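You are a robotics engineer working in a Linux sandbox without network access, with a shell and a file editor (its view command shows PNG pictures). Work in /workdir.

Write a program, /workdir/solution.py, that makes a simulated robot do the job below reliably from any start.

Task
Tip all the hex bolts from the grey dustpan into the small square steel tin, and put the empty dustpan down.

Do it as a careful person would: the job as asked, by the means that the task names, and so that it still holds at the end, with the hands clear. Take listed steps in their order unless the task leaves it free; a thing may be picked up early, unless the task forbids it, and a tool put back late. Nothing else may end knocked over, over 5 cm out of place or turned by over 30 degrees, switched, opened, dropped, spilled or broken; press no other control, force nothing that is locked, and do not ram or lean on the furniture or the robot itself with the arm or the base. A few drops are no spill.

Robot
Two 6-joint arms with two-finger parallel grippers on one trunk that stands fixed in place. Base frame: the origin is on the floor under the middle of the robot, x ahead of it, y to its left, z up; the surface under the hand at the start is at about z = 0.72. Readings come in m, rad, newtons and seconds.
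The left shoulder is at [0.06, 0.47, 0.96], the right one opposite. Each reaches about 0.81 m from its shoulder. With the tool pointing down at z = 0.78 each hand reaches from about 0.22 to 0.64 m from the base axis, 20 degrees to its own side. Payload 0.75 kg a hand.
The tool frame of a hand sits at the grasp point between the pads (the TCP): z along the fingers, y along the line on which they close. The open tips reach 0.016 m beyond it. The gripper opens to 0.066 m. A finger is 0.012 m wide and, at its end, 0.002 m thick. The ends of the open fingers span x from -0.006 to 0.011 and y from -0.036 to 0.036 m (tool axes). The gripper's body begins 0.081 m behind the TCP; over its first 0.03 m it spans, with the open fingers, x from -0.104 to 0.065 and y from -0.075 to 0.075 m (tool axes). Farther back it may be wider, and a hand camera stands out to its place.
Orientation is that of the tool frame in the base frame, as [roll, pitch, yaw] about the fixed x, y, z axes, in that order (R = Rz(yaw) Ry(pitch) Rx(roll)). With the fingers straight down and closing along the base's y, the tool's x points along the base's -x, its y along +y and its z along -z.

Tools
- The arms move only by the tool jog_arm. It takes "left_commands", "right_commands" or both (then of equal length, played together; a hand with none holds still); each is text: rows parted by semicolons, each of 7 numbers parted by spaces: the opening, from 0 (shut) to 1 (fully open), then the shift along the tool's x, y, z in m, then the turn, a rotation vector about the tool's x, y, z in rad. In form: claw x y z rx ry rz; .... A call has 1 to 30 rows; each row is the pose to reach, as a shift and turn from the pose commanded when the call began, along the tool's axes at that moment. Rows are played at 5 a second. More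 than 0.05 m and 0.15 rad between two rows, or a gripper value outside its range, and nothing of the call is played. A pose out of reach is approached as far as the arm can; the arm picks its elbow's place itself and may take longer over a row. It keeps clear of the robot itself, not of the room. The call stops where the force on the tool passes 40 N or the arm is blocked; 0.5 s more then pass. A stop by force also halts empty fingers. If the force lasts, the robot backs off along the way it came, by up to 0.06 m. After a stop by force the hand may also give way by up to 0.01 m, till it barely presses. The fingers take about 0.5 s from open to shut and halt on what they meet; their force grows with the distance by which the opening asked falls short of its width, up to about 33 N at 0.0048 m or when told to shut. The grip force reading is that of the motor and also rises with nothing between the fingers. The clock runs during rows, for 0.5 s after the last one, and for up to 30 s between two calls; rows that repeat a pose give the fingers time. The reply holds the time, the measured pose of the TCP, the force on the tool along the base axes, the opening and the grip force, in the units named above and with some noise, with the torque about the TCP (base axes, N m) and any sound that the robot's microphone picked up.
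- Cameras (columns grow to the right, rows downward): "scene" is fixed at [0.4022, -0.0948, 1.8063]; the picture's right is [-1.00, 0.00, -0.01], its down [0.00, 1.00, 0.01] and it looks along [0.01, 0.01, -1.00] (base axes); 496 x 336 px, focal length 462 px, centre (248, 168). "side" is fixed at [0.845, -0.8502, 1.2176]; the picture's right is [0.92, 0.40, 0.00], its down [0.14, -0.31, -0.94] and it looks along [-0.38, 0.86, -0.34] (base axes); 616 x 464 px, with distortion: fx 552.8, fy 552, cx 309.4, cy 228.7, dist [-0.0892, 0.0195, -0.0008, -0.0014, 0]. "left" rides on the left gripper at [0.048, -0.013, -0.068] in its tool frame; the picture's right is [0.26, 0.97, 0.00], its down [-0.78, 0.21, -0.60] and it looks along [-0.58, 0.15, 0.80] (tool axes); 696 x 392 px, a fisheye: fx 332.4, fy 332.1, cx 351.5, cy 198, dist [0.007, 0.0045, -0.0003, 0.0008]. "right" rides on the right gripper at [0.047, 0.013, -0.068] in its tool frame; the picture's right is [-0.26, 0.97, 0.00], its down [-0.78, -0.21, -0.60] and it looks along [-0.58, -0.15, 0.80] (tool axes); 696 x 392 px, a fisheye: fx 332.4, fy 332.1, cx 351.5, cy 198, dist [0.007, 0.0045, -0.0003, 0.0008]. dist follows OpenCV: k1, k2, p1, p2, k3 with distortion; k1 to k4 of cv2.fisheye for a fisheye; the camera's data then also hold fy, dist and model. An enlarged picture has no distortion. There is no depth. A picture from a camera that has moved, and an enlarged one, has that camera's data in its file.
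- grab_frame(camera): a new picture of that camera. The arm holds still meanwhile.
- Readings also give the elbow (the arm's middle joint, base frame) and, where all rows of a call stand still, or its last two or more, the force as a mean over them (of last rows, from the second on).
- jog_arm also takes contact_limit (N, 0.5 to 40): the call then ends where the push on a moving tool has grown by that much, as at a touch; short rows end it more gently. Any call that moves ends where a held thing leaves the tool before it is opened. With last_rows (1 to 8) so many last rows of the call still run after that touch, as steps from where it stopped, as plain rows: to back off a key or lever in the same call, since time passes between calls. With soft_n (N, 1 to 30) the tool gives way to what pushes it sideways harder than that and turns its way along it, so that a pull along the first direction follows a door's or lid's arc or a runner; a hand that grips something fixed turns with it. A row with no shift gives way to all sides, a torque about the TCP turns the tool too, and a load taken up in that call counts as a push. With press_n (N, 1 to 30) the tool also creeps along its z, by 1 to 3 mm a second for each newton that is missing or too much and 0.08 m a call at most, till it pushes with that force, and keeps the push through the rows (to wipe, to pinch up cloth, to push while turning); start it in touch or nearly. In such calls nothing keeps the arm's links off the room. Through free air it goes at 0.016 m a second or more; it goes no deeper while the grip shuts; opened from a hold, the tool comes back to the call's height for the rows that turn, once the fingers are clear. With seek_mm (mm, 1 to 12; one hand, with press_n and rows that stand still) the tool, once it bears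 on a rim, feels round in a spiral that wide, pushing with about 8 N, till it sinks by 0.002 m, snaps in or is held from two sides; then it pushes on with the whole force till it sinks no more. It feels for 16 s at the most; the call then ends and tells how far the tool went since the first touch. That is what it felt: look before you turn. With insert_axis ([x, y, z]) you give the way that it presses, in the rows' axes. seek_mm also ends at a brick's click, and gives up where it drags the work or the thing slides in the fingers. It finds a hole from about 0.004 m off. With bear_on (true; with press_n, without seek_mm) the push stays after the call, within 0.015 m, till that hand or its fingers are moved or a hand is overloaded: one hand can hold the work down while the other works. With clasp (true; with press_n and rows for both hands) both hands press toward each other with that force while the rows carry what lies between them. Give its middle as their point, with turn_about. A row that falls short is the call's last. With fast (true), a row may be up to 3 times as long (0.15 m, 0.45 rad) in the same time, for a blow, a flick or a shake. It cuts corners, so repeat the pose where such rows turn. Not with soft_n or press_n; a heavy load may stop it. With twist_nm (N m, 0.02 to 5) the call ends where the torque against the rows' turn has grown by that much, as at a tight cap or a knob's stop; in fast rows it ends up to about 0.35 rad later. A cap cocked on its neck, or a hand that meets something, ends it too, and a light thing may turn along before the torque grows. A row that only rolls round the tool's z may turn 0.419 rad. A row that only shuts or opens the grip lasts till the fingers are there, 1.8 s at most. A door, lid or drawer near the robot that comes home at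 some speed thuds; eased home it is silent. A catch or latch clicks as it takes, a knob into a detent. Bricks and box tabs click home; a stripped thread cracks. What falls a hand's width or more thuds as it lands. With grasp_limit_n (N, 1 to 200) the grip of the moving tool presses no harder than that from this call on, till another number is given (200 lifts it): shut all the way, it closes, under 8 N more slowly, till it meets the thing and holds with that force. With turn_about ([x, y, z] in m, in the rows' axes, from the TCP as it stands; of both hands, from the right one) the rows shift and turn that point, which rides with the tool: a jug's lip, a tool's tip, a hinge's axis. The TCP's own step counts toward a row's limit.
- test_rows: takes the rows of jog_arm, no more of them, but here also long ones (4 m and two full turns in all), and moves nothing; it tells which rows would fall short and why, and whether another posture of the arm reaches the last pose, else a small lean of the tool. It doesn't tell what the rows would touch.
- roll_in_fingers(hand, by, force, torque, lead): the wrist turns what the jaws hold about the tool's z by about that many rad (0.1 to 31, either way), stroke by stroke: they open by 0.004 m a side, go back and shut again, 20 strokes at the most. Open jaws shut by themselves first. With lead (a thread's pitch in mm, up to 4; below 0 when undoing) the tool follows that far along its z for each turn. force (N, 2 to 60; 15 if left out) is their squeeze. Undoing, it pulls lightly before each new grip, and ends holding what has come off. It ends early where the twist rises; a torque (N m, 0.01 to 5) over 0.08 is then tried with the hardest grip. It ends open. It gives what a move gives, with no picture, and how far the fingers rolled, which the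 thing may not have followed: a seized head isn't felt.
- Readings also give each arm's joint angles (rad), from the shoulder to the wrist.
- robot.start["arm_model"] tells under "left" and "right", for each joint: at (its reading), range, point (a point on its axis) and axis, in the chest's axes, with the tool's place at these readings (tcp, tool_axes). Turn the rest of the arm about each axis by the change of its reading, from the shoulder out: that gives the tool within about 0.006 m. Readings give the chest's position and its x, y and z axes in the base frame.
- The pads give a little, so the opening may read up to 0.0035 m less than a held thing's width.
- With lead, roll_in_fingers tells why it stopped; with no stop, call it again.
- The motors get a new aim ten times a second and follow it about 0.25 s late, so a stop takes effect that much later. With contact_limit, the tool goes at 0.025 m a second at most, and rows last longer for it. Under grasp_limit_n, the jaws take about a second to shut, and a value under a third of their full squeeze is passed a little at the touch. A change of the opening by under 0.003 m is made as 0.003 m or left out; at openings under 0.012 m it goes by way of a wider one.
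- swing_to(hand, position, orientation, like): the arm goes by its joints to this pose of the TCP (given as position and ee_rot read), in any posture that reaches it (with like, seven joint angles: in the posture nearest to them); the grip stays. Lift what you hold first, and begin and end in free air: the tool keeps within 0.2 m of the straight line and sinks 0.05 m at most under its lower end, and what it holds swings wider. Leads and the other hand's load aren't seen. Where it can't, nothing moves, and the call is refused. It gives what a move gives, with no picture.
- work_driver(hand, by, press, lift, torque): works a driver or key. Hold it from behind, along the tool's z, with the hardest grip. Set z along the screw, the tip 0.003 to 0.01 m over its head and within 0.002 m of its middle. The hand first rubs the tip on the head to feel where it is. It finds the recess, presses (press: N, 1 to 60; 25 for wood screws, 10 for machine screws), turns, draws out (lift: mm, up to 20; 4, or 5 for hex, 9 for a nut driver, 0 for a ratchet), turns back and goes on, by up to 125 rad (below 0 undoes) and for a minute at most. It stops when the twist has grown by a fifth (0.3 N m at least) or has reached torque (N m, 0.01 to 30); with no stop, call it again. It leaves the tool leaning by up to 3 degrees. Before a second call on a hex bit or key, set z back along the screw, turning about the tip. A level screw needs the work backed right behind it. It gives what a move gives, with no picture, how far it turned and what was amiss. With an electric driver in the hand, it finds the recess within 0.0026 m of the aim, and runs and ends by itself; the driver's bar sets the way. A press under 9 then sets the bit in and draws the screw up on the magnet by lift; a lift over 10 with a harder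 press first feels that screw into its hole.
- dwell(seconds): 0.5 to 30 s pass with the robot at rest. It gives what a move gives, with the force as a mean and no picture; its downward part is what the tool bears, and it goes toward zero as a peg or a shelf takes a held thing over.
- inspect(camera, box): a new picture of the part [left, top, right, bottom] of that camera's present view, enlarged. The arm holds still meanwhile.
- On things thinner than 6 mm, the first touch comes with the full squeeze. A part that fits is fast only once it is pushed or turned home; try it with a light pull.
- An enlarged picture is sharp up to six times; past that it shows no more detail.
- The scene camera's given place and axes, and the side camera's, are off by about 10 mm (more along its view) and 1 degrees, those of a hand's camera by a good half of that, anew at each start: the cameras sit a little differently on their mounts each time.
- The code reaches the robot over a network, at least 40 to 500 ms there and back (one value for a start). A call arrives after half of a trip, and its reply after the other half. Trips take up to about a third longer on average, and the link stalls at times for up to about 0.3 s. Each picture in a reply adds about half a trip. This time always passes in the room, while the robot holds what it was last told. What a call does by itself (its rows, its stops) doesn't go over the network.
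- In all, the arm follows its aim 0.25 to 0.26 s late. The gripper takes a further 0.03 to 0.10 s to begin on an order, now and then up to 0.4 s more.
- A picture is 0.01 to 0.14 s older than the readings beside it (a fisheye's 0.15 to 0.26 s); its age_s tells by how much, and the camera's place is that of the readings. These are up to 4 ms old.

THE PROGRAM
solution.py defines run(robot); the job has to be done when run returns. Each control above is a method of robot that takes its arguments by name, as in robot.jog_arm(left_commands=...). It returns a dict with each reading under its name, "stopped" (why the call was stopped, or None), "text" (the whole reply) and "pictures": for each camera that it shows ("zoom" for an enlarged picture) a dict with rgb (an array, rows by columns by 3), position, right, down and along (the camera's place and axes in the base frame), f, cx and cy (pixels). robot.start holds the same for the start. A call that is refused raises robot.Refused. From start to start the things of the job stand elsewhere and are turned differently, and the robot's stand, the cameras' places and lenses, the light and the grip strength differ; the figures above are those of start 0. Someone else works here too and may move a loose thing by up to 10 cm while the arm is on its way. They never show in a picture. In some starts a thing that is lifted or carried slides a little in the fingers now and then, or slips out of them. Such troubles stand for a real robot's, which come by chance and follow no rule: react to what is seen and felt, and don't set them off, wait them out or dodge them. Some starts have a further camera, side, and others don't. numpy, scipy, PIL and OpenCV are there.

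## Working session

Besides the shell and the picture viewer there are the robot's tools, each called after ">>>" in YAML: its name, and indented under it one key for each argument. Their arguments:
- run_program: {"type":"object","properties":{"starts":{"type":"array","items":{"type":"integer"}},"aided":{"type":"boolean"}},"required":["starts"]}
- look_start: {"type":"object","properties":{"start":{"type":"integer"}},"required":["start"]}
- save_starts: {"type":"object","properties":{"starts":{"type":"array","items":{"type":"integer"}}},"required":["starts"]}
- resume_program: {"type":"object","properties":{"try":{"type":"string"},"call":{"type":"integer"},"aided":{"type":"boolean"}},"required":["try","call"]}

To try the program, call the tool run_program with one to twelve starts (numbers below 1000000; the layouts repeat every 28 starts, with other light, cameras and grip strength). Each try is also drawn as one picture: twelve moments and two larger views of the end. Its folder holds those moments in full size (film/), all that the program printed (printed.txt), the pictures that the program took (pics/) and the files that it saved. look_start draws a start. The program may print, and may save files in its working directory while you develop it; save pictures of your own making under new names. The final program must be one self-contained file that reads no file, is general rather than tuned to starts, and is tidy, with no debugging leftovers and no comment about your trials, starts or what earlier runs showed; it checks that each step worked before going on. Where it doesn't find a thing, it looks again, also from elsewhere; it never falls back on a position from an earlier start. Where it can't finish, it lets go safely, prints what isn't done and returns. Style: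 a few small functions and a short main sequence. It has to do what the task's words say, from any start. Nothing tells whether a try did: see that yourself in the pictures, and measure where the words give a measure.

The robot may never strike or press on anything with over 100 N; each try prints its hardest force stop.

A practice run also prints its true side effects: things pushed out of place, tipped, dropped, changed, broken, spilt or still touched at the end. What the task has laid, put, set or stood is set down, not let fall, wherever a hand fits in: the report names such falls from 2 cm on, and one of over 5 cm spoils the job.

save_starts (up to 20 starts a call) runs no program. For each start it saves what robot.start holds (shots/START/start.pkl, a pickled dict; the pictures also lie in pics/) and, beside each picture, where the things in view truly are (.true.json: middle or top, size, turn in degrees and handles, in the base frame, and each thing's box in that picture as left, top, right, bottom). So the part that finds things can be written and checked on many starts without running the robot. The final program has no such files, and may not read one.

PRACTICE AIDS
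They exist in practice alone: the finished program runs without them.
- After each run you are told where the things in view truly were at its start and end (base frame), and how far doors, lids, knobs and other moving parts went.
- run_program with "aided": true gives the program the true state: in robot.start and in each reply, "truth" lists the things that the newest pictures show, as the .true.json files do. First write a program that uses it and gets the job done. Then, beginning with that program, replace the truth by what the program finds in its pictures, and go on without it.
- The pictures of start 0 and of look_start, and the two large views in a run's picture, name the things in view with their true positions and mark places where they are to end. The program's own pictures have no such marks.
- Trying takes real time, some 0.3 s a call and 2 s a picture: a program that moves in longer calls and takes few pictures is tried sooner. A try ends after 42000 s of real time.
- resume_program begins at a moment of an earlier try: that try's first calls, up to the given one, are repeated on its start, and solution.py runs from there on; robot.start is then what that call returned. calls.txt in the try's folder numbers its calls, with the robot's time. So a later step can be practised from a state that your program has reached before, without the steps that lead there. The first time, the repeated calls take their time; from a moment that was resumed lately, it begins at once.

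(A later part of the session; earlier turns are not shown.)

View /workdir/dev/scenes0.png

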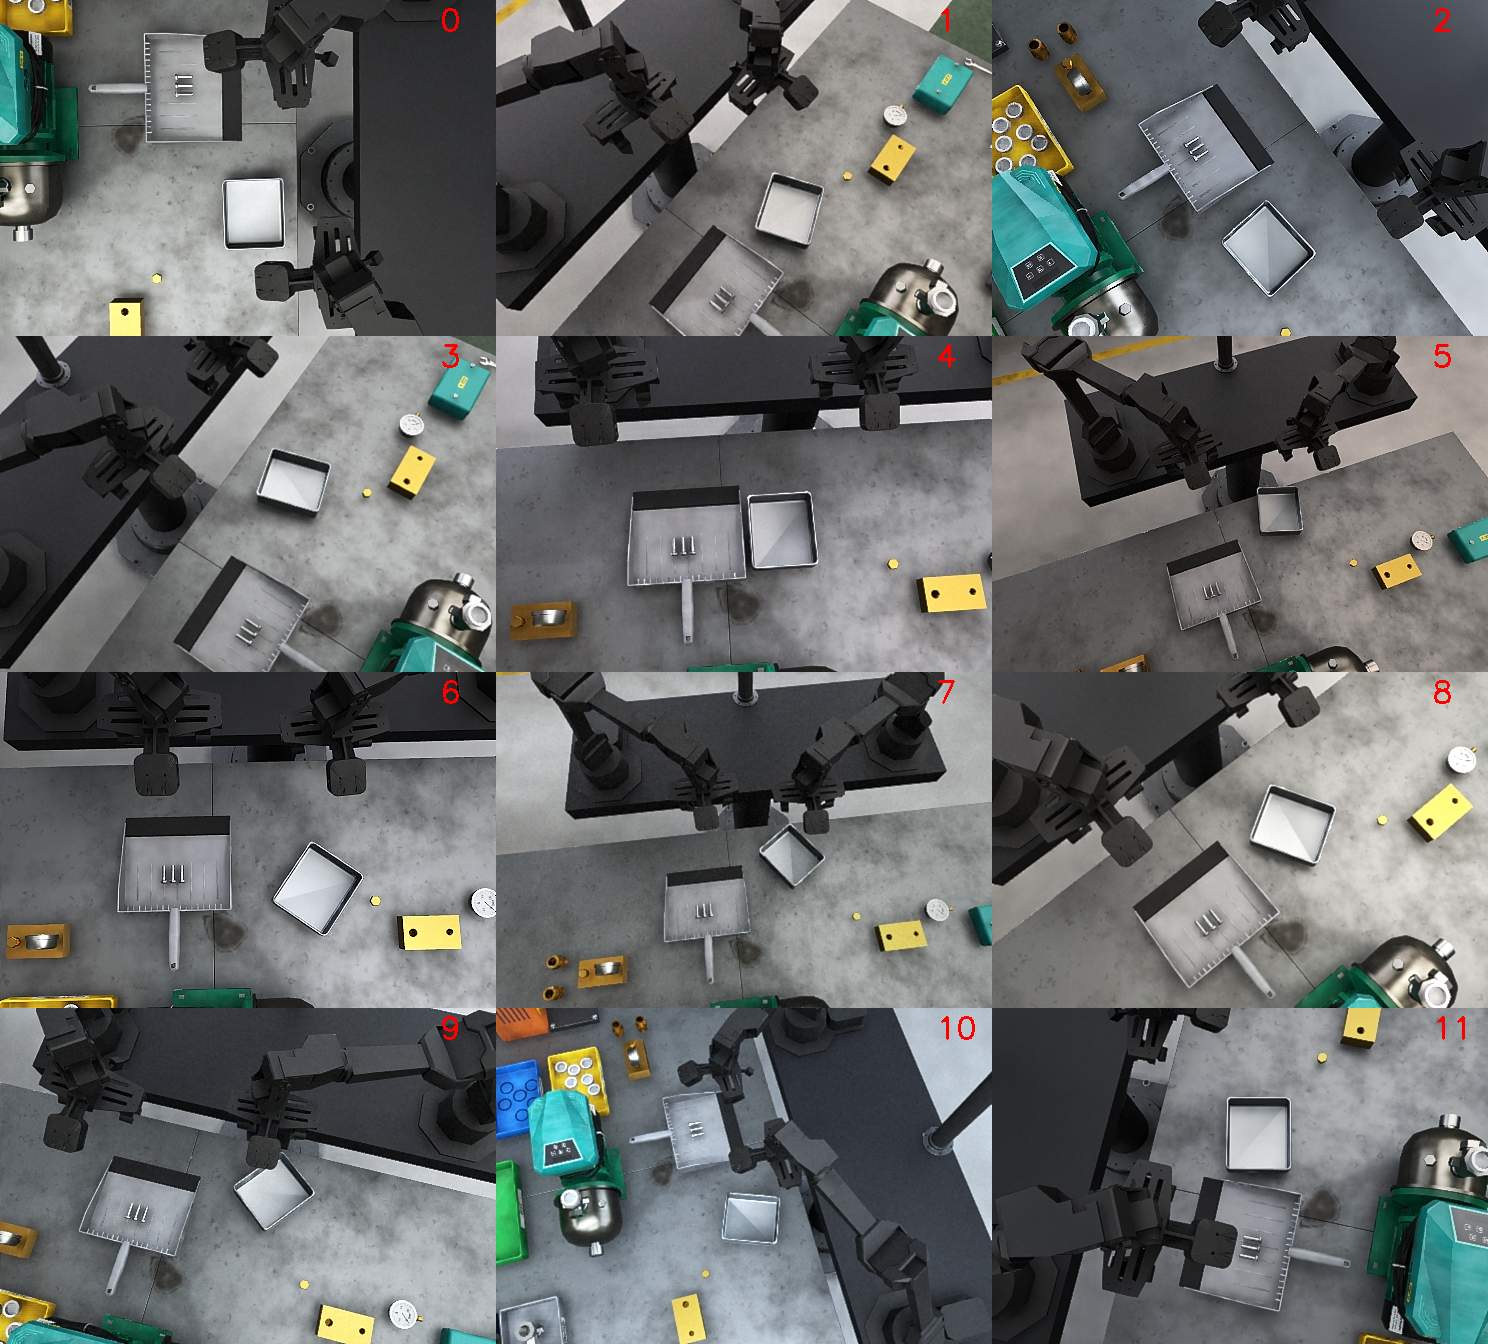

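View /workdir/dev/scenes1.png

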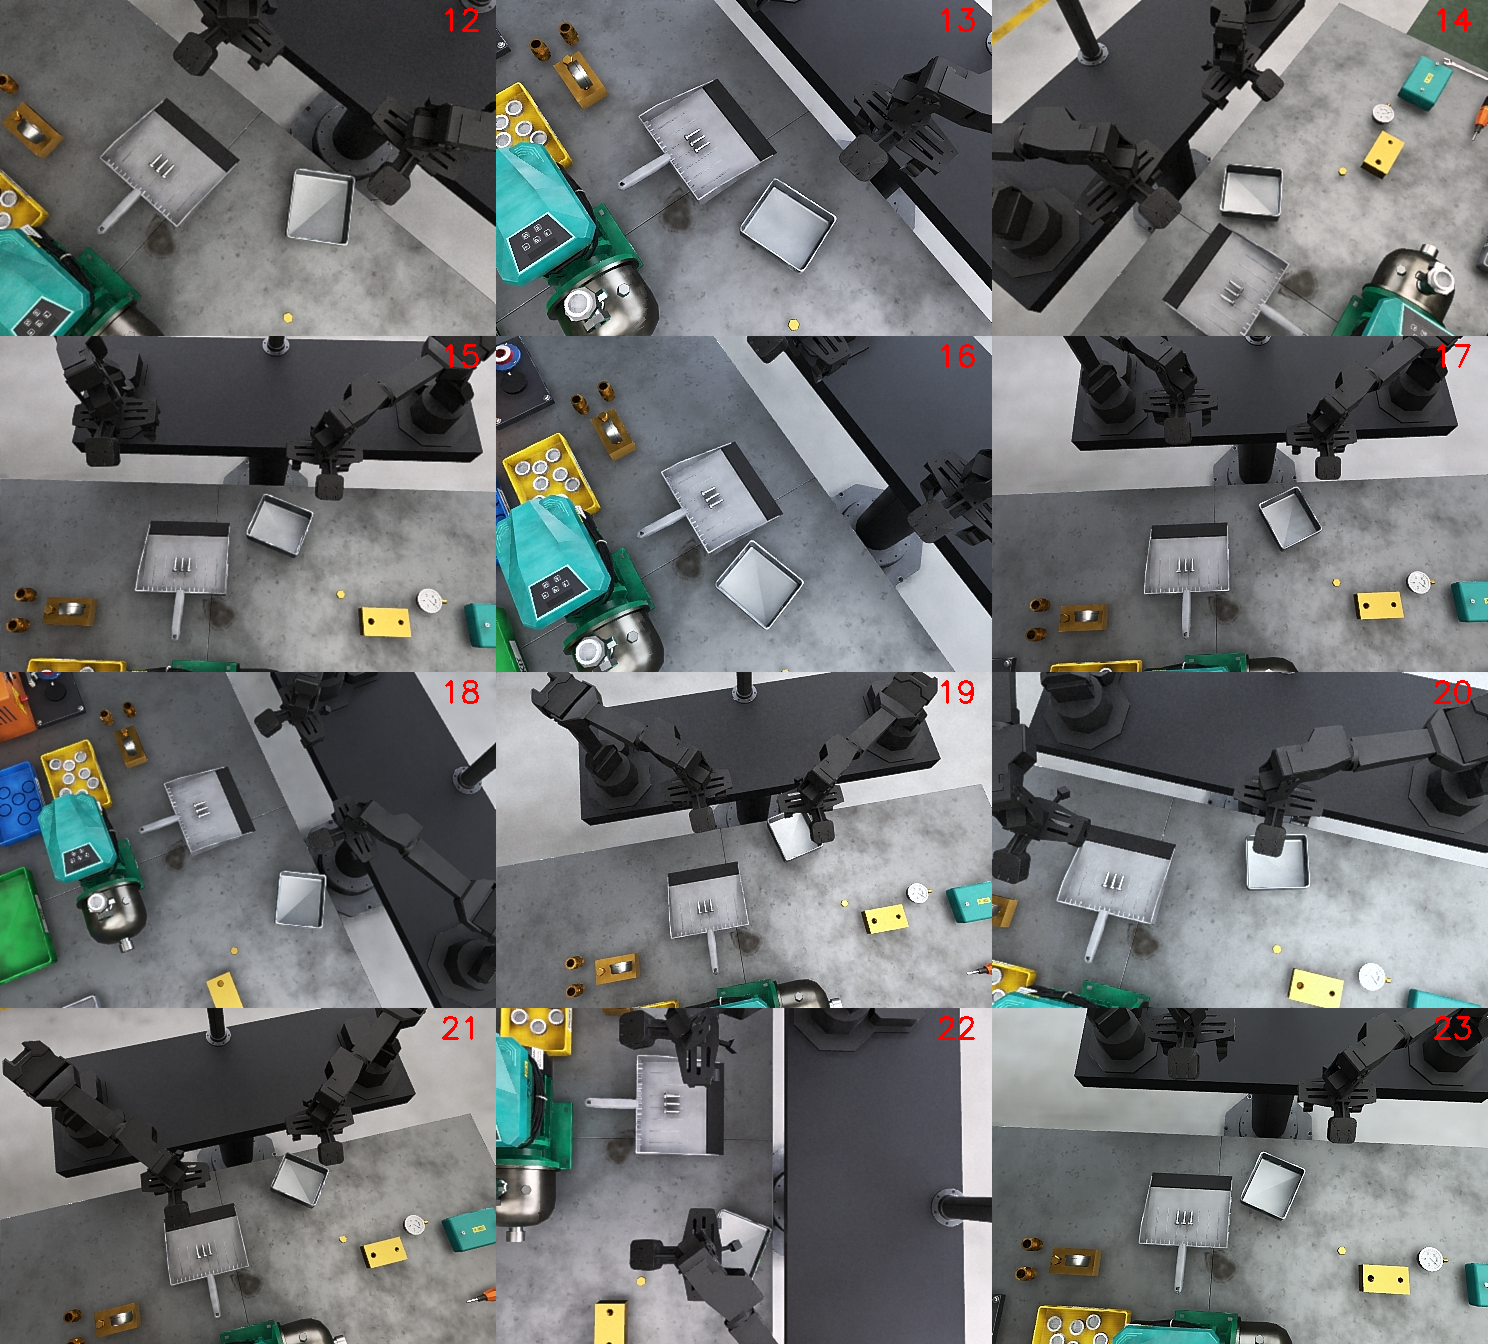

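View /workdir/dev/scenes2.png

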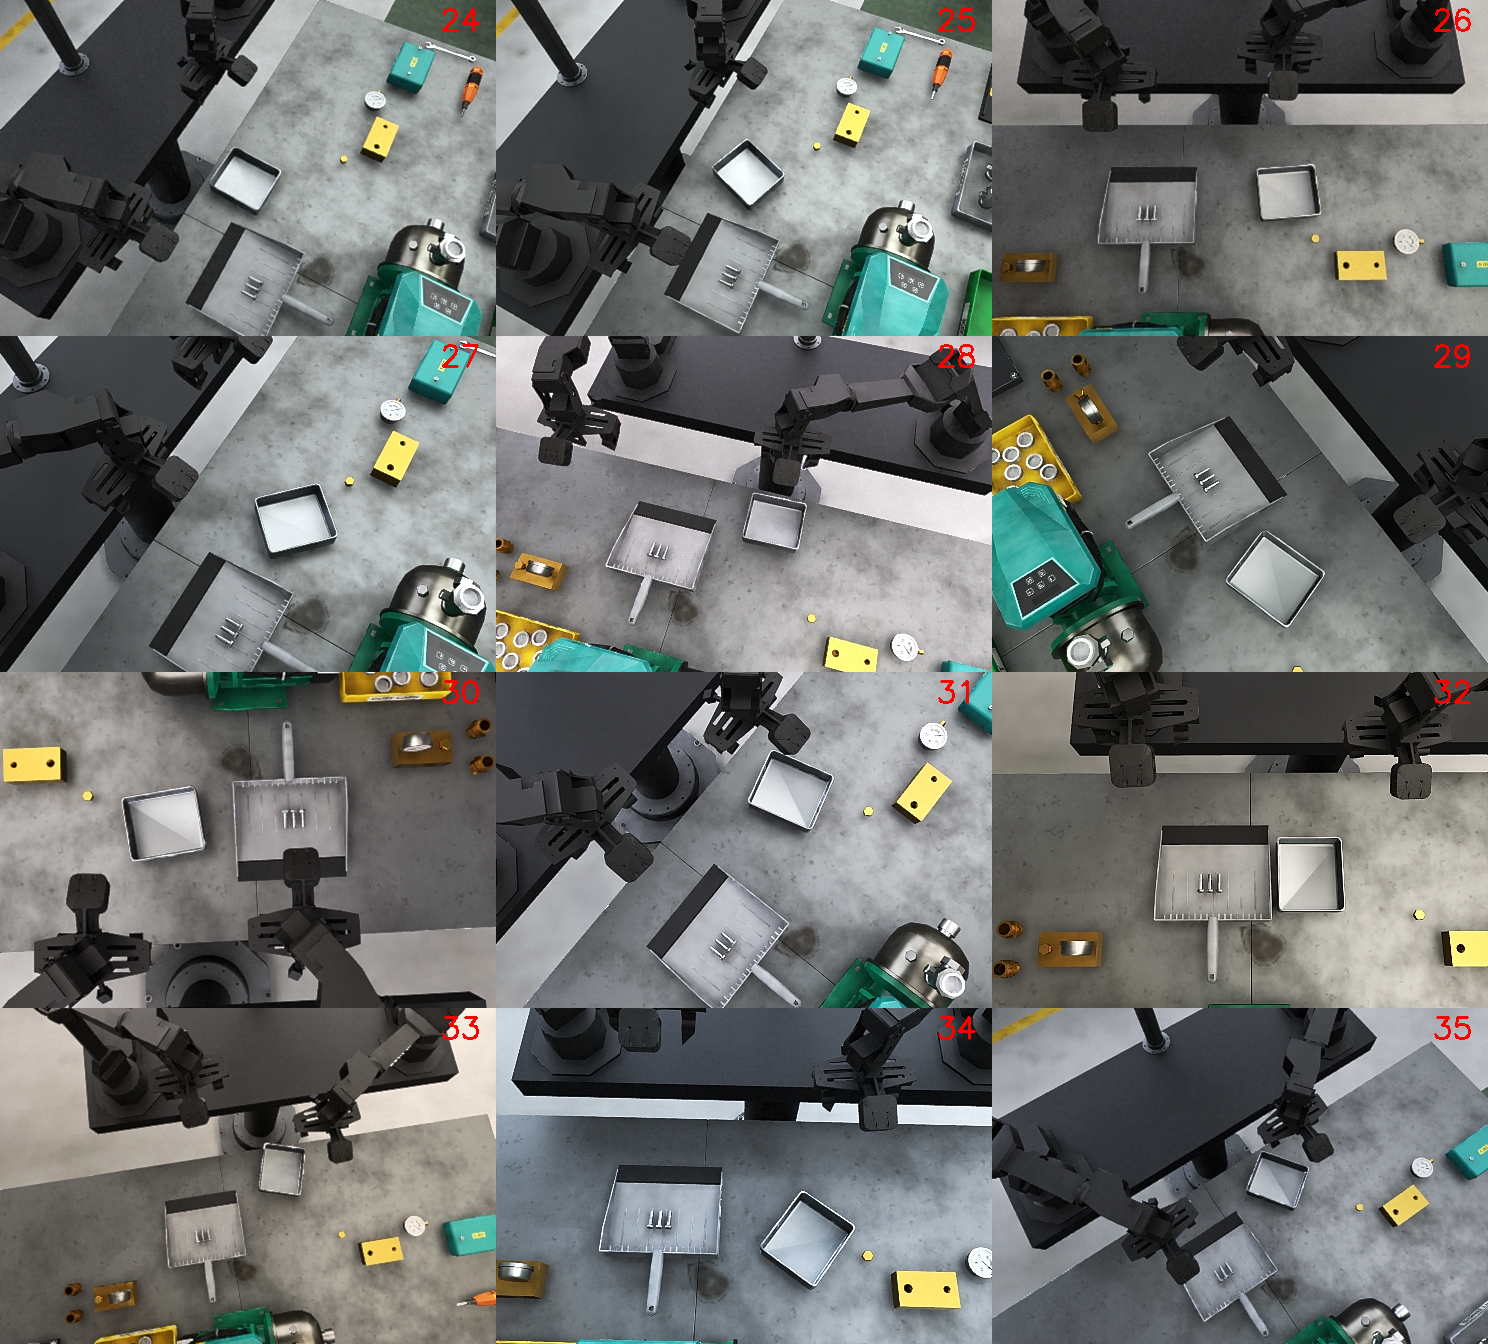

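```bash
cd /workdir; cat > dev/base.py <<'EOF'
import pickle
import numpy as np, cv2
from scipy.spatial.transform import Rotation as Rot

def unit(v): return np.asarray(v,float)/np.linalg.norm(v)
def rz(a): return Rot.from_rotvec([0,0,a]).as_matrix()
def ry(a): return Rot.from_rotvec([0,a,0]).as_matrix()
def rx(a): return Rot.from_rotvec([a,0,0]).as_matrix()
D=np.radians
def tool(heading,lean):
    """heading: where tool -x points; lean>0: fingers point toward heading"""
    return rz(heading)@ry(-lean)@np.diag([-1.,1,-1])

def project(c,P):
    P=np.asarray(P,float)
    A=np.array([c['right'],c['down'],c['along']]); q=(P-np.array(c['position']))@A.T
    m=c.get('model'); fy=c.get('fy',c['f'])
    if m=='fisheye':
        r=np.hypot(q[...,0],q[...,1])+1e-12; th=np.arctan2(r,q[...,2]); k=c['dist']
        d=th*(1+k[0]*th**2+k[1]*th**4+k[2]*th**6+k[3]*th**8)
        x,y=q[...,0]/r*d,q[...,1]/r*d
    else:
        x,y=q[...,0]/q[...,2],q[...,1]/q[...,2]
        if m=='radial':
            k1,k2,p1,p2,k3=c['dist']; r2=x*x+y*y; g=1+k1*r2+k2*r2**2+k3*r2**3
            x,y=x*g+2*p1*x*y+p2*(r2+2*x*x),y*g+p1*(r2+2*y*y)+2*p2*x*y
    return np.stack([c['f']*x+c['cx'],fy*y+c['cy']],-1)

class Arm:
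    def __init__(s,robot,side):
        s.robot,s.side=robot,side; s.last=robot.start; s.grip=1.0
    @property
    def p(s): return np.array(s.last[s.side+'_position'])
    @property
    def R(s): return Rot.from_euler('xyz',s.last[s.side+'_ee_rot']).as_matrix()
    def path(s,poses,step=0.03,turn=0.1,grip=None,**kw):
        if grip is not None: s.grip=grip
        seq=[]; p0,R0=s.p,s.R
        for p,R in poses:
            rv=Rot.from_matrix(R0.T@R).as_rotvec()
            n=max(1,int(np.ceil(max(np.linalg.norm(p-p0)/step,np.linalg.norm(rv)/turn))))
            for i in range(1,n+1): seq.append((p0+(p-p0)*i/n,R0@Rot.from_rotvec(rv*i/n).as_matrix()))
            p0,R0=np.array(p,float),R
        p0,R0=s.p,s.R
        for i in range(0,len(seq),30):
            rows=[[s.grip,*(R0.T@(p-p0)),*Rot.from_matrix(R0.T@R).as_rotvec()] for p,R in seq[i:i+30]]
            s.last=s.robot.jog_arm(**{s.side+'_commands':'; '.join(' '.join(f'{v:.5f}' for v in r) for r in rows)},**kw)
            p0,R0=seq[i:i+30][-1]
            if s.last['stopped']: print('STOP',s.last['stopped']); break
        return s.last
    def go(s,p,R=None,**kw): return s.path([(np.array(p,float),s.R if R is None else R)],**kw)
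    def hold(s,grip,n=4,**kw):
        s.grip=grip
        s.last=s.robot.jog_arm(**{s.side+'_commands':'; '.join([f'{grip} 0 0 0 0 0 0']*n)},**kw); return s.last
    def show(s,tag=''):
        l=s.last; k=s.side
        print(tag,'t',l['time'],'p',l[k+'_position'],'q',l[k+'_joint angles'],'F',l[k+'_wrist_force'],'T',l[k+'_wrist_torque'],'w',l[k+'_width'],l[k+'_grip_force'])
def truth(r,name): return [t for t in r['truth'] if t['name']==name]
def zoom(robot,cam,c,P,half):
    uv=project(c,P); h,w=c['rgb'].shape[:2]
    return robot.inspect(camera=cam,box=[int(max(0,uv[0]-half)),int(max(0,uv[1]-half*h/w)),int(min(w,uv[0]+half)),int(min(h,uv[1]+half*h/w))])
EOF
cat dev/base.py > solution.py; cat >> solution.py <<'EOF'
def run(robot):
    print(robot.start['truth'])
    pan=truth(robot.start,'dustpan')[0]; c=np.array(pan['centre'])
    R=Arm(robot,'right')
    r=R.go([0.30,-0.45,1.1],tool(0,0)); R.show()
    print(r.keys(), r['pictures'].keys()); print(r['text'])
    st=robot.start['pictures']
    r=zoom(robot,'scene',st['scene'],c,125); print(r['text']); print({k:(v.shape if k=='rgb' else v) for k,v in r['pictures']['zoom'].items()})
    zoom(robot,'side',st['side'],c,170)
    zoom(robot,'side',st['side'],pan['handles'][0],75)
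    zoom(robot,'scene',st['scene'],pan['handles'][0],50)
    tin=truth(robot.start,'drip tray')[0]
    zoom(robot,'scene',st['scene'],tin['centre'],70)
    R.go([c[0]-0.02,c[1]-0.24,0.80],tool(np.pi/2,D(35))); R.show()
    r=robot.grab_frame(camera='right'); print(r['text'])
    robot.inspect(camera='right',box=[150,50,550,330])
EOF
```

```text
(no output)
```

>>> run_program:
  starts: [6]
  aided: true

```text
start 6: the program ran to its end; ended at 9 s after 9 calls; force stops 0; side effects: none; picture: runs/003_start6/film.png
truly, at the start (base frame, m): dustpan middle [0.498, -0.25, 0.752], turned 180.0 degrees; drip tray middle [0.501, 0.06, 0.745], turned -36.0 degrees; hex bolt middle [0.46, -0.28, 0.73], turned 180.0 degrees; hex bolt middle [0.46, -0.26, 0.73], turned 180.0 degrees; hex bolt middle [0.46, -0.24, 0.73], turned 180.0 degrees; brass priming plug middle [0.53, 0.19, 0.73], turned 180.0 degrees
truly, at the end (base frame, m): dustpan middle [0.498, -0.25, 0.752], turned 180.0 degrees; drip tray middle [0.501, 0.06, 0.745], turned -36.0 degrees; hex bolt middle [0.46, -0.28, 0.73], turned 180.0 degrees; hex bolt middle [0.46, -0.26, 0.73], turned 180.0 degrees; hex bolt middle [0.46, -0.24, 0.73], turned 180.0 degrees; pressure gauge middle [0.6, -0.512, 0.801], turned -90.0 degrees; brass manifold block middle [0.6, -0.55, 0.74], turned -90.0 degrees; brass priming plug middle [0.6, -0.59, 0.77], turned -90.0 degrees; brass pipe nipple middle [0.56, -0.68, 0.745], turned 180.0 degrees; brass pipe nipple middle [0.64, -0.68, 0.745], turned 180.0 degrees; white dust cap middle [0.755, -0.478, 0.729], turned 93.0 degrees; parts tray middle [0.8, -0.5, 0.74], turned -90.0 degrees; brass priming plug middle [0.53, 0.19, 0.73],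 turned 180.0 degrees
{'name': 'drip tray', 'centre': [0.501, 0.06, 0.745], 'size': [0.16, 0.14, 0.05], 'yaw': -36.0, 'tilt': 0, 'foot_top_z': [0.72, 0.77]}, {'name': 'hex bolt', 'centre': [0.46, -0.28, 0.73], 'size': [0.041, 0.015, 0.013], 'yaw': 180.0, 'tilt': 1, 'foot_top_z': [0.724, 0.737]}, {'name': 'hex bolt', 'centre': [0.46, -0.26, 0.73], 'size': [0.041, 0.015, 0.013], 'yaw': 180.0, 'tilt': 1, 'foot_top_z': [0.724, 0.737]}, {'name': 'hex bolt', 'centre': [0.46, -0.24, 0.73], 'size': [0.041, 0.015, 0.013], 'yaw': 180.0, 'tilt': 1, 'foot_top_z': [0.724, 0.737]}, {'name': 'brass priming plug', 'centre': [0.53, 0.19, 0.73], 'size': [0.022, 0.019, 0.02], 'yaw': 180.0, 'tilt': 0, 'foot_top_z': [0.72, 0.74]}]
 t 2.5 p [0.3008, -0.4492, 1.0979] q [0.077, -0.374, 0.0, 1.822, 0.01, 1.703, 0.073] F [11.4, 2.5, 8.9] T [-0.01, 0.36, -0.02] w 0.066 0.0
dict_keys(['stopped', 'text', 'time', 'left_position', 'left_ee_rot', 'left_wrist_force', 'left_wrist_torque', 'left_width', 'left_grip_force', 'left_joint angles', 'left_elbow', 'right_position', 'right_ee_rot', 'right_wrist_force', 'right_wrist_torque', 'right_width', 'right_grip_force', 'right_joint angles', 'right_elbow', "right joints allow a turn about the tool's z of", 'chest position', 'chest axes', 'truth', 'pictures']) dict_keys([])
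time: 2.5
left_position: [0.287, 0.0408, 1.0561]
left_ee_rot: [3.126, -0.007, 3.14]
left_wrist_force: [-4.0, 7.8, -4.2]
left_wrist_torque: [-0.07, -0.09, -0.04]
left_width: 0.066
left_grip_force: 0.1
left_joint angles: [1.084, 0.497, 0.0, 0.871, 0.0, 1.792, 1.082]
left_elbow: [0.151, 0.297, 1.195]
right_position: [0.3008, -0.4492, 1.0979]
right_ee_rot: [3.131, -0.011, -3.136]
right_wrist_force: [11.4, 2.5, 8.9]
right_wrist_torque: [-0.01, 0.36, -0.02]
right_width: 0.066
right_grip_force: 0.0
right_joint angles: [0.077, -0.374, 0.0, 1.822, 0.01, 1.703, 0.073]
right_elbow: [0.0059, -0.4739, 1.2611]
right joints allow a turn about the tool's z of: [2.967, -2.967]
chest position: [-0.0001, -0.0, 0.96]
chest axes: [[1.0, 0.0, 0.0], [0.0, 1.0, 0.0], [0.0, 0.0, 1.0]]
1.98 times; it has an f, cx and cy of its own
{'position': array([ 0.5474, -0.0871,  1.7396]), 'right': array([0.0333, 0.9994, 0.    ]), 'down': array([ 0.9864, -0.0329, -0.161 ]), 'along': array([-0.1609,  0.0054, -0.987 ]), 'f': 909.0, 'cx': 400.8, 'cy': 61.9, 'age_s': 0.017, 'rgb': (336, 496, 3)}
 t 8.1 p [0.4768, -0.49, 0.8042] q [-0.314, 0.6, 0.0, 1.728, 0.656, 1.115, -2.269] F [-13.8, 4.8, 3.0] T [-0.34, -0.18, -0.1] w 0.066 0.1
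taken
```

```bash
cd /workdir; ls runs/003_start6 runs/003_start6/*/; cat runs/003_start6/calls.txt; cat > dev/mont.py <<'EOF'
import sys,cv2,numpy as np
def mont(ims,cols,out,w=None):
    ims=[cv2.imread(i) if isinstance(i,str) else i for i in ims]
    if w: ims=[cv2.resize(i,(w,int(i.shape[0]*w/i.shape[1])),interpolation=cv2.INTER_AREA if i.shape[1]>w else cv2.INTER_CUBIC) for i in ims]
    H=max(i.shape[0] for i in ims); W=max(i.shape[1] for i in ims)
    ims=[cv2.copyMakeBorder(i,0,H-i.shape[0],0,W-i.shape[1],0) for i in ims]
    while len(ims)%cols: ims.append(ims[0]*0)
    cv2.imwrite(out,np.vstack([np.hstack(ims[j:j+cols]) for j in range(0,len(ims),cols)]))
if __name__=='__main__':
    mont(sys.argv[3:],int(sys.argv[1]),'dev/m.png',int(sys.argv[2]) or None)
EOF
python3 dev/mont.py 2 0 $(ls runs/003_start6/pics/*.png | grep -v 000_)
```

```text
runs/003_start6:
calls.txt
film
film.png
pics
printed.txt
solution.py

runs/003_start6/film/:
00_0s.png
01_0s.png
02_0s.png
03_8s.png
04_8s.png
05_8s.png
06_8s.png
07_8s.png
08_8s.png
09_9s.png
10_9s.png
11_9s.png

runs/003_start6/pics/:
000_left.json
000_left.png
000_right.json
000_right.png
000_scene.json
000_scene.png
000_side.json
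000_side.png
002_zoom.json
002_zoom.png
003_zoom.json
003_zoom.png
004_zoom.json
004_zoom.png
005_zoom.json
005_zoom.png
006_zoom.json
006_zoom.png
009_right.json
009_right.png
010_zoom.json
010_zoom.png
1 2.5 s jog_arm
2 2.6 s inspect
3 3.0 s inspect
4 3.3 s inspect
5 3.6 s inspect
6 3.9 s inspect
7 8.1 s jog_arm
8 8.3 s grab_frame
9 8.6 s inspect
```

View /workdir/dev/m.png

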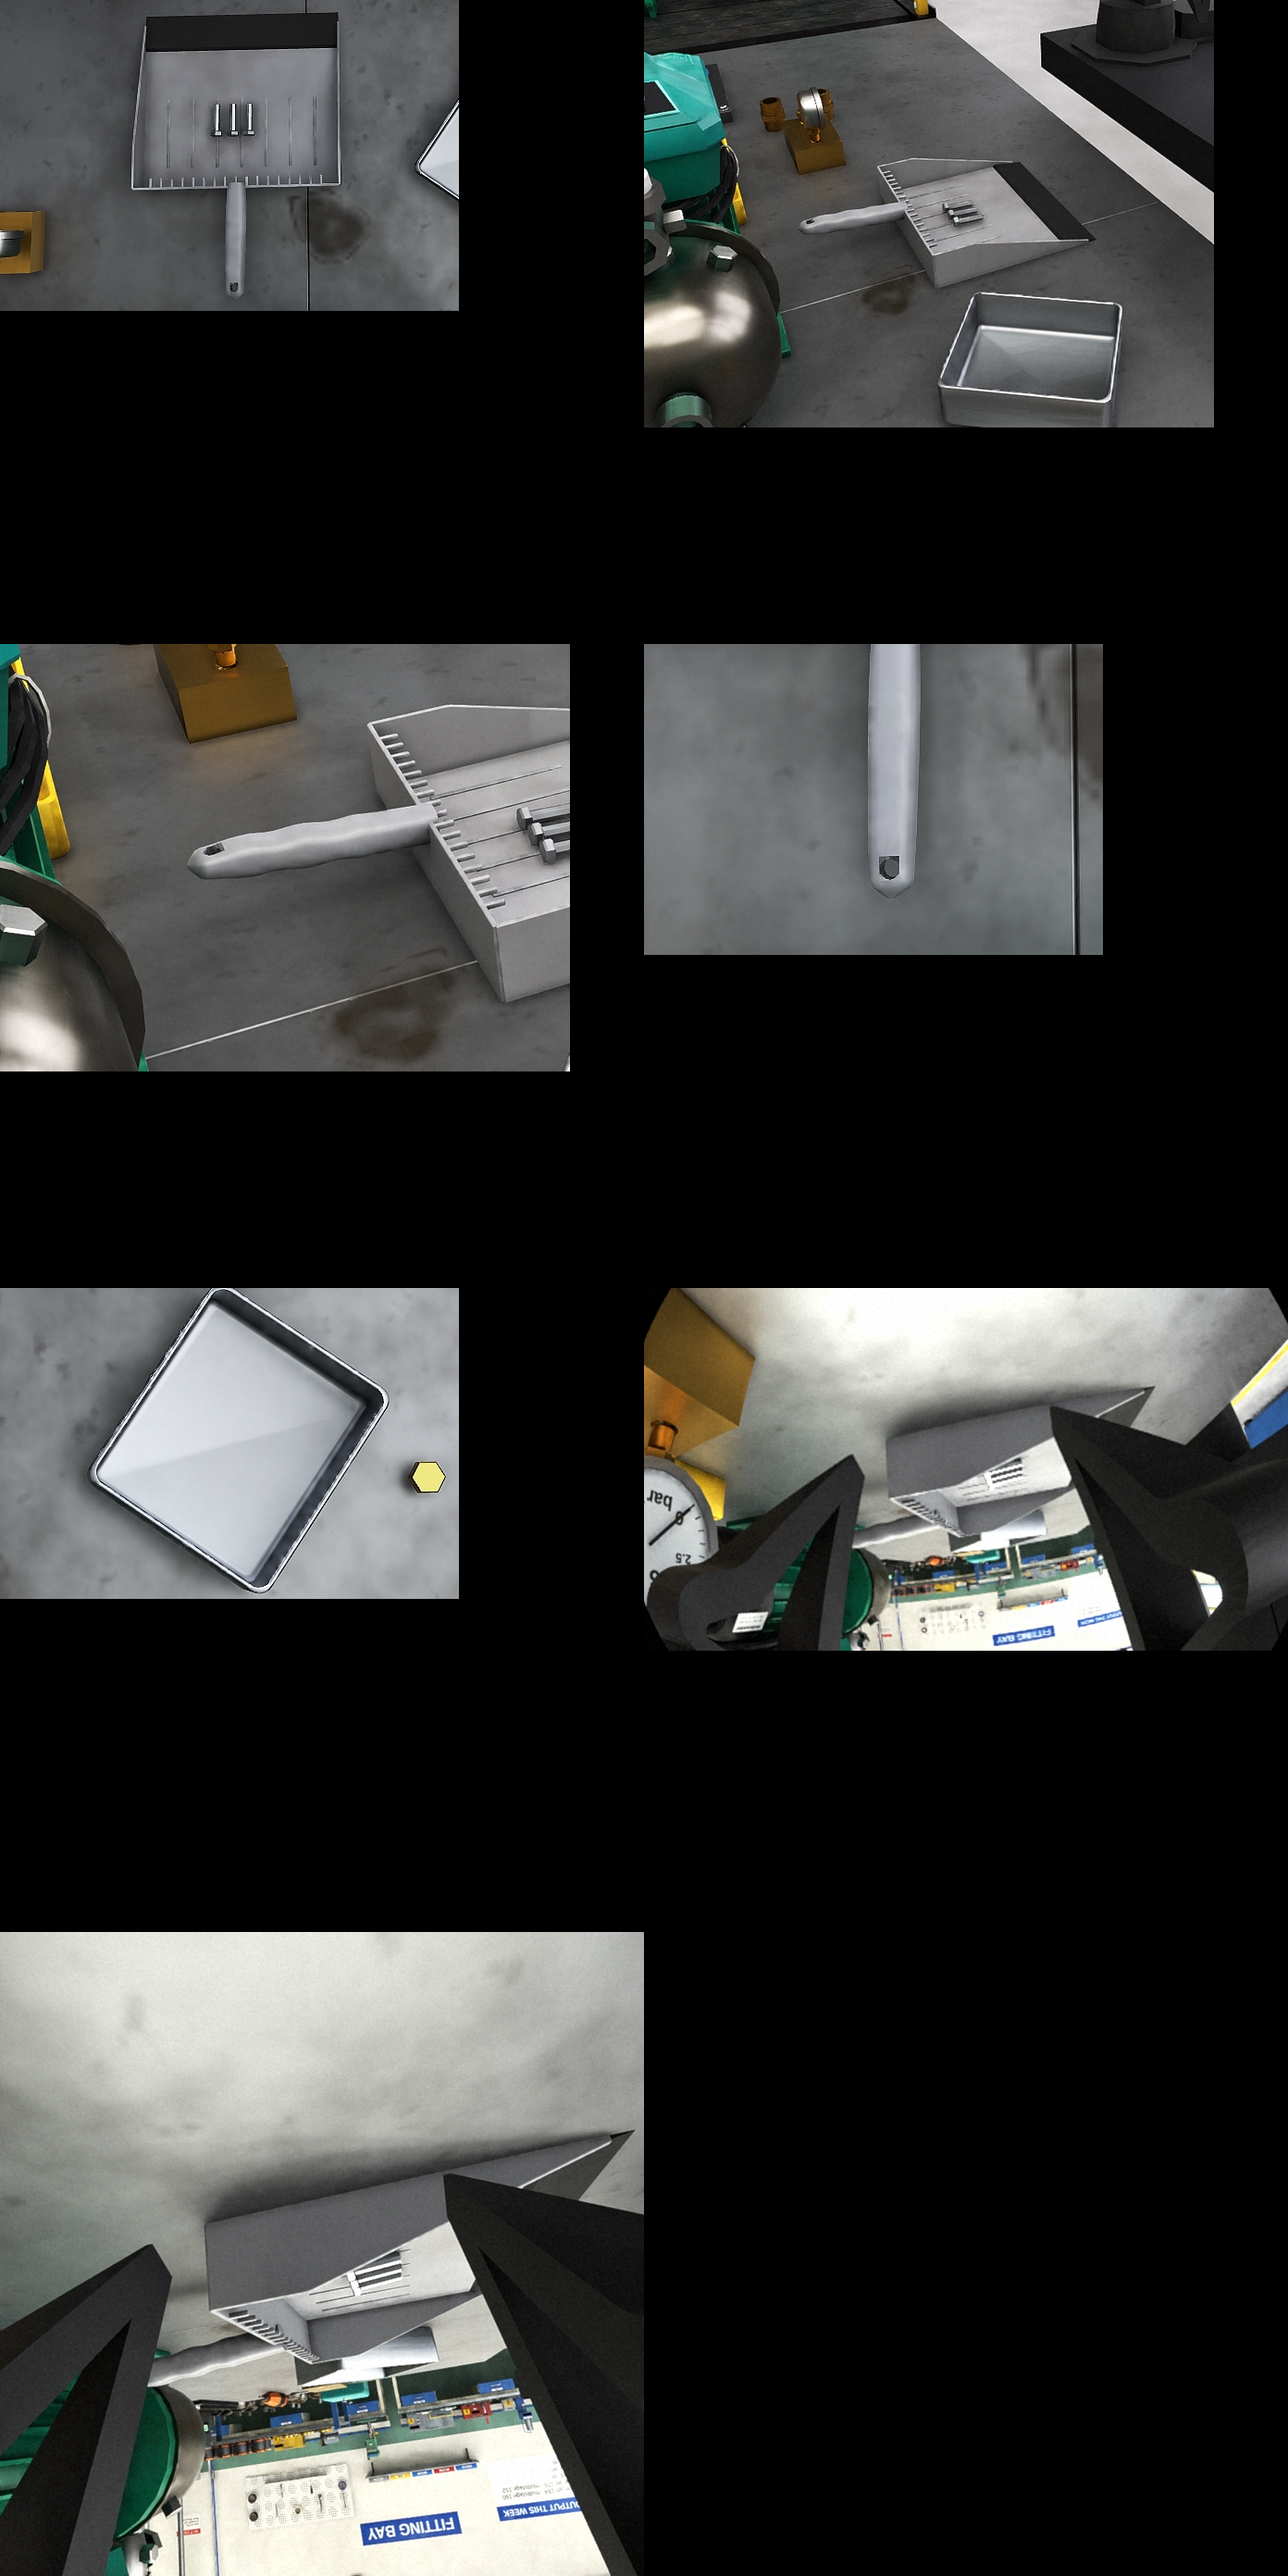

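```bash
cd /workdir; cat > dev/kin.py <<'EOF'
from base import *
from scipy.optimize import least_squares
S=pickle.load(open('/workdir/shots/0/start.pkl','rb'))
def fk(q,side='right'):
    m=S['arm_model'][side]; R=np.eye(3); t=np.zeros(3)
    for qi,at,ax,pt in zip(q,m['at'],m['axis'],m['point']):
        Ri=Rot.from_rotvec(np.array(ax)*(qi-at)).as_matrix(); pt=np.array(pt)
        t=t+R@(pt-Ri@pt); R=R@Ri
    return R@np.array(m['tcp'])+t+[0,0,0.96], R@np.array(m['tool_axes']).T
def ik(p,R,q0,side='right'):
    idx=[0,1,3,4,5,6]; q0=np.array(q0,float)
    def f(x):
        q=q0.copy(); q[idx]=x; a,B=fk(q,side)
        return np.r_[a-p,0.2*Rot.from_matrix(B@R.T).as_rotvec()]
    r=least_squares(f,q0[idx]); q=q0.copy(); q[idx]=r.x
    return q,np.linalg.norm(r.fun)
EOF
cd dev; python3 -c "
from kin import *
np.set_printoptions(precision=2,suppress=True,linewidth=150)
for gx,gy in [(0.68,-0.25),(0.68,-0.3),(0.63,-0.2),(0.58,-0.3),(0.78,-0.25),(0.68,-0.15)]:
  for lean in [0,-15,-25,-35,-45,-55]:
    R=tool(np.pi,D(lean)); p=np.array([gx,gy,0.765])
    q,e=ik(p,R,[0.3,0.8,0,0.8,0,1.2,-2.8]); print(gx,gy,lean,q,round(e,3),np.linalg.norm(p-0.2*R[:,2]-[0.06,-0.47,0.96]).round(3))
"

```

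```text
0.68 -0.25 0 [ 0.34  1.37  0.    0.2  -0.    1.45 -2.8 ] 0.037 0.658
0.68 -0.25 -15 [ 0.37  1.38  0.    0.2  -0.1   1.31 -2.76] 0.002 0.609
0.68 -0.25 -25 [ 0.39  1.1   0.    0.79 -0.22  0.85 -2.64] 0.0 0.579
0.68 -0.25 -35 [ 0.41  1.01  0.    1.05 -0.45  0.56 -2.41] 0.0 0.552
0.68 -0.25 -45 [ 0.43  0.97  0.    1.21  2.18 -0.37 -5.04] 0.0 0.529
0.68 -0.25 -55 [ 0.45  0.98  0.    1.32 -1.74  0.37 -1.12] 0.0 0.513
0.68 -0.3 0 [ 0.27  1.37  0.    0.2  -0.    1.48 -2.87] 0.026 0.643
0.68 -0.3 -15 [ 0.29  1.17  0.    0.61 -0.08  1.11 -2.82] 0.0 0.593
0.68 -0.3 -25 [ 0.31  1.02  0.    0.96 -0.19  0.75 -2.72] 0.0 0.562
0.68 -0.3 -35 [ 0.32  0.95  0.    1.18 -0.42  0.46 -2.49] 0.0 0.534
0.68 -0.3 -45 [ 0.34  0.92  0.    1.33  2.08 -0.27 -4.99] 0.0 0.511
0.68 -0.3 -55 [ 0.36  0.93  0.    1.43 -2.03  0.33 -0.88] 0.0 0.493
0.63 -0.2 0 [ 0.44  1.37  0.    0.2  -0.    1.52 -2.7 ] 0.017 0.631
0.63 -0.2 -15 [ 0.48  1.11  0.    0.73 -0.14  1.07 -2.61] 0.0 0.584
0.63 -0.2 -25 [ 0.51  0.99  0.    1.02 -0.3   0.77 -2.46] 0.0 0.556
0.63 -0.2 -35 [ 0.54  0.93  0.    1.21 -0.61  0.54 -2.15] 0.0 0.53
0.63 -0.2 -45 [ 0.56  0.91  0.    1.34 -1.15  0.43 -1.61] 0.0 0.509
0.63 -0.2 -55 [ 0.59  0.93  0.    1.43 -1.74  0.48 -1.01] 0.0 0.494
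0.58 -0.3 0 [ 0.32  0.93  0.    1.09 -0.    1.13 -2.83] 0.0 0.547
0.58 -0.3 -15 [ 0.35  0.78  0.    1.41 -0.14  0.71 -2.7 ] 0.0 0.498
0.58 -0.3 -25 [ 0.37  0.72  0.    1.57 -0.36  0.46 -2.48] 0.0 0.468
0.58 -0.3 -35 [ 0.4   0.7   0.    1.71 -0.96  0.27 -1.87] 0.0 0.441
0.58 -0.3 -45 [ 0.42  0.71  0.    1.81 -1.94  0.32 -0.88] 0.0 0.418
0.58 -0.3 -55 [ 0.44  0.74  0.    1.88 -2.37  0.53 -0.43] 0.0 0.403
0.78 -0.25 0 [ 0.3   1.39  0.    0.2  -0.    1.2  -2.85] 0.105 0.753
0.78 -0.25 -15 [ 0.32  1.4   0.    0.2  -0.08  1.06 -2.81] 0.072 0.704
0.78 -0.25 -25 [ 0.33  1.42  0.    0.2  -0.15  0.95 -2.77] 0.05 0.673
0.78 -0.25 -35 [ 0.34  1.44  0.    0.2  -0.24  0.84 -2.71] 0.031 0.645
0.78 -0.25 -45 [ 0.36  1.47  0.    0.2  -0.37  0.72 -2.61] 0.013 0.621
0.78 -0.25 -55 [ 0.38  1.42  0.    0.37 -0.66  0.52 -2.33] 0.0 0.603
0.68 -0.15 0 [ 0.48  1.38  0.    0.2  -0.    1.34 -2.67] 0.065 0.698
0.68 -0.15 -15 [ 0.51  1.39  0.    0.2  -0.13  1.22 -2.61] 0.033 0.652
0.68 -0.15 -25 [ 0.54  1.4   0.    0.2  -0.24  1.13 -2.55] 0.013 0.624
0.68 -0.15 -35 [ 0.56  1.28  0.    0.5  -0.41  0.87 -2.39] 0.0 0.599
0.68 -0.15 -45 [ 0.59  1.17  0.    0.8  -0.75  0.61 -2.05] 0.0 0.578
0.68 -0.15 -55 [ 0.61  1.14  0.    0.95 -1.25  0.52 -1.56] 0.0 0.563
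```

```bash
cd /workdir; cat dev/base.py > solution.py; cat >> solution.py <<'EOF'
def rep(a,tag):
    a.show(tag)
    for t in a.last['truth']:
        if t['name'] in('dustpan','hex bolt'): print('     ',t['name'],t['centre'],t['yaw'],t['tilt'],t['foot_top_z'],t.get('handles',''))
def run(robot):
    np.set_printoptions(precision=3,suppress=True)
    pan=truth(robot.start,'dustpan')[0]; c=np.array(pan['centre'])
    tin=np.array(truth(robot.start,'drip tray')[0]['centre'])
    g=np.array([c[0]+0.085,c[1],0.765])
    A=Arm(robot,'right')
    R1=tool(np.pi,D(-15))
    A.path([(np.array([g[0]-0.1,g[1],1.0]),tool(np.pi/2,0)),(g+[-0.02,0,0.15],R1)],turn=0.14); rep(A,'above')
    robot.grab_frame(camera='right')
    A.go(g+[-0.01,0,0.05],R1); robot.grab_frame(camera='right')
    A.go(g,R1,step=0.015); rep(A,'at')
    A.hold(0.0); rep(A,'closed'); robot.grab_frame(camera='right')
    A.go(A.p+[0,0,0.03],step=0.01); rep(A,'lifted'); robot.grab_frame(camera='right'); robot.grab_frame(camera='side')
    g2=np.array([c[0]-0.08,c[1]-0.15,0.795])
    A.go(g2,tool(np.pi/2,D(-15)),step=0.015,turn=0.06); robot.grab_frame(camera='scene'); rep(A,'turned')
    A.go(g2-[0,0,0.033],tool(np.pi/2,D(-15)),step=0.01); rep(A,'down')
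    A.hold(1.0); rep(A,'open')
    g2[2]=0.765
    A.go(g2,tool(np.pi/2,D(35))); rep(A,'pivot'); robot.grab_frame(camera='right'); robot.grab_frame(camera='side')
    A.hold(0.0); rep(A,'closed')
    A.go(A.p+[0,0,0.09],step=0.015); rep(A,'lifted');robot.grab_frame(camera='side')
    Rh=tool(0,D(35)); lip=np.array([0.256,0,-0.045])
    def pose(t):
        Rp=rz(D(70))@ry(D(t)); return np.r_[tin[:2],0.80]-0.02*rz(D(70))[:,0]-Rp@lip, Rp@Rh
    A.path([pose(0)],step=0.02,turn=0.05); robot.grab_frame(camera='scene'); rep(A,'over')
    for t in (10,15,20,25,30,35,40,45):
        A.path([pose(t)],step=0.01,turn=0.02); robot.grab_frame(camera='side'); rep(A,f'tilt {t}'); print(A.last['text'].splitlines()[-1])
EOF
```

```text
(no output)
```

>>> run_program:
  starts: [6]
  aided: true

```text
start 6: the program ran to its end; ended at 51 s after 38 calls; force stops 0; side effects: none; picture: runs/004_start6/film.png
truly, at the start (base frame, m): dustpan middle [0.498, -0.25, 0.752], turned 180.0 degrees; drip tray middle [0.501, 0.06, 0.745], turned -36.0 degrees; hex bolt middle [0.46, -0.28, 0.73], turned 180.0 degrees; hex bolt middle [0.46, -0.26, 0.73], turned 180.0 degrees; hex bolt middle [0.46, -0.24, 0.73], turned 180.0 degrees; brass priming plug middle [0.53, 0.19, 0.73], turned 180.0 degrees
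truly, at the end (base frame, m): dustpan middle [0.416, -0.186, 0.752], turned 76.0 degrees; drip tray middle [0.502, 0.066, 0.745], turned -34.0 degrees; hex bolt middle [0.402, -0.124, 0.731], turned 78.0 degrees; hex bolt middle [0.42, -0.131, 0.731], turned 79.0 degrees; hex bolt middle [0.441, -0.135, 0.731], turned 80.0 degrees; white dust cap middle [0.8, -0.04, 0.976], turned -90.0 degrees; unfinished jet pump middle [0.8, -0.138, 0.862], turned -90.0 degrees; brass priming plug middle [0.53, 0.19, 0.73], turned 180.0 degrees
 [0.441, -0.135, 0.731] 80.0 1 [0.724, 0.737] 
chest axes: [[1.0, 0.0, 0.0], [0.0, 1.0, 0.0], [0.0, 0.0, 1.0]]
tilt 25 t 42.8 p [0.4225, -0.1596, 0.9508] q [0.67, 0.339, 0.0, 1.487, 0.099, 1.164, -0.585] F [-12.8, -11.6, -3.8] T [0.29, -0.26, -0.01] w 0.0 20.3
      dustpan [0.416, -0.186, 0.752] 76.0 0 [0.72, 0.784] [[0.388, -0.301, 0.769]]
      hex bolt [0.402, -0.124, 0.731] 78.0 1 [0.724, 0.737] 
      hex bolt [0.42, -0.131, 0.731] 79.0 1 [0.724, 0.737] 
      hex bolt [0.441, -0.135, 0.731] 80.0 1 [0.724, 0.737] 
chest axes: [[1.0, 0.0, 0.0], [0.0, 1.0, 0.0], [0.0, 0.0, 1.0]]
tilt 30 t 44.8 p [0.4259, -0.1463, 0.9663] q [0.709, 0.422, 0.0, 1.297, 0.04, 1.351, -0.518] F [-15.9, -13.2, -5.6] T [0.26, -0.2, -0.04] w 0.0 20.8
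      dustpan [0.416, -0.186, 0.752] 76.0 0 [0.72, 0.784] [[0.388, -0.301, 0.769]]
      hex bolt [0.402, -0.124, 0.731] 78.0 1 [0.724, 0.737] 
      hex bolt [0.42, -0.131, 0.731] 79.0 1 [0.724, 0.737] 
      hex bolt [0.441, -0.135, 0.731] 80.0 1 [0.724, 0.737] 
chest axes: [[1.0, 0.0, 0.0], [0.0, 1.0, 0.0], [0.0, 0.0, 1.0]]
tilt 35 t 46.9 p [0.4314, -0.1306, 0.9838] q [0.74, 0.534, 0.0, 1.051, 0.002, 1.56, -0.485] F [-16.7, -16.3, -6.9] T [0.3, -0.13, 0.01] w 0.0 20.3
      dustpan [0.416, -0.186, 0.752] 76.0 0 [0.72, 0.784] [[0.388, -0.301, 0.769]]
      hex bolt [0.402, -0.124, 0.731] 78.0 1 [0.724, 0.737] 
      hex bolt [0.42, -0.131, 0.731] 79.0 1 [0.724, 0.737] 
      hex bolt [0.441, -0.135, 0.731] 80.0 1 [0.724, 0.737] 
chest axes: [[1.0, 0.0, 0.0], [0.0, 1.0, 0.0], [0.0, 0.0, 1.0]]
tilt 40 t 48.9 p [0.4382, -0.1157, 0.9989] q [0.768, 0.688, 0.0, 0.737, -0.04, 1.794, -0.459] F [-20.8, -21.8, -9.7] T [0.28, -0.18, 0.08] w 0.0 20.6
      dustpan [0.416, -0.186, 0.752] 76.0 0 [0.72, 0.784] [[0.388, -0.301, 0.769]]
      hex bolt [0.402, -0.124, 0.731] 78.0 1 [0.724, 0.737] 
      hex bolt [0.42, -0.131, 0.731] 79.0 1 [0.724, 0.737] 
      hex bolt [0.441, -0.135, 0.731] 80.0 1 [0.724, 0.737] 
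chest axes: [[1.0, 0.0, 0.0], [0.0, 1.0, 0.0], [0.0, 0.0, 1.0]]
tilt 45 t 50.7 p [0.4409, -0.1044, 1.0062] q [0.787, 0.941, 0.0, 0.237, -0.068, 2.098, -0.466] F [-6.0, -6.0, 0.4] T [0.32, -0.19, 0.05] w 0.0 20.9
      dustpan [0.416, -0.186, 0.752] 76.0 0 [0.72, 0.784] [[0.388, -0.301, 0.769]]
      hex bolt [0.402, -0.124, 0.731] 78.0 1 [0.724, 0.737] 
      hex bolt [0.42, -0.131, 0.731] 79.0 1 [0.724, 0.737] 
      hex bolt [0.441, -0.135, 0.731] 80.0 1 [0.724, 0.737] 
chest axes: [[1.0, 0.0, 0.0], [0.0, 1.0, 0.0], [0.0, 0.0, 1.0]]
```

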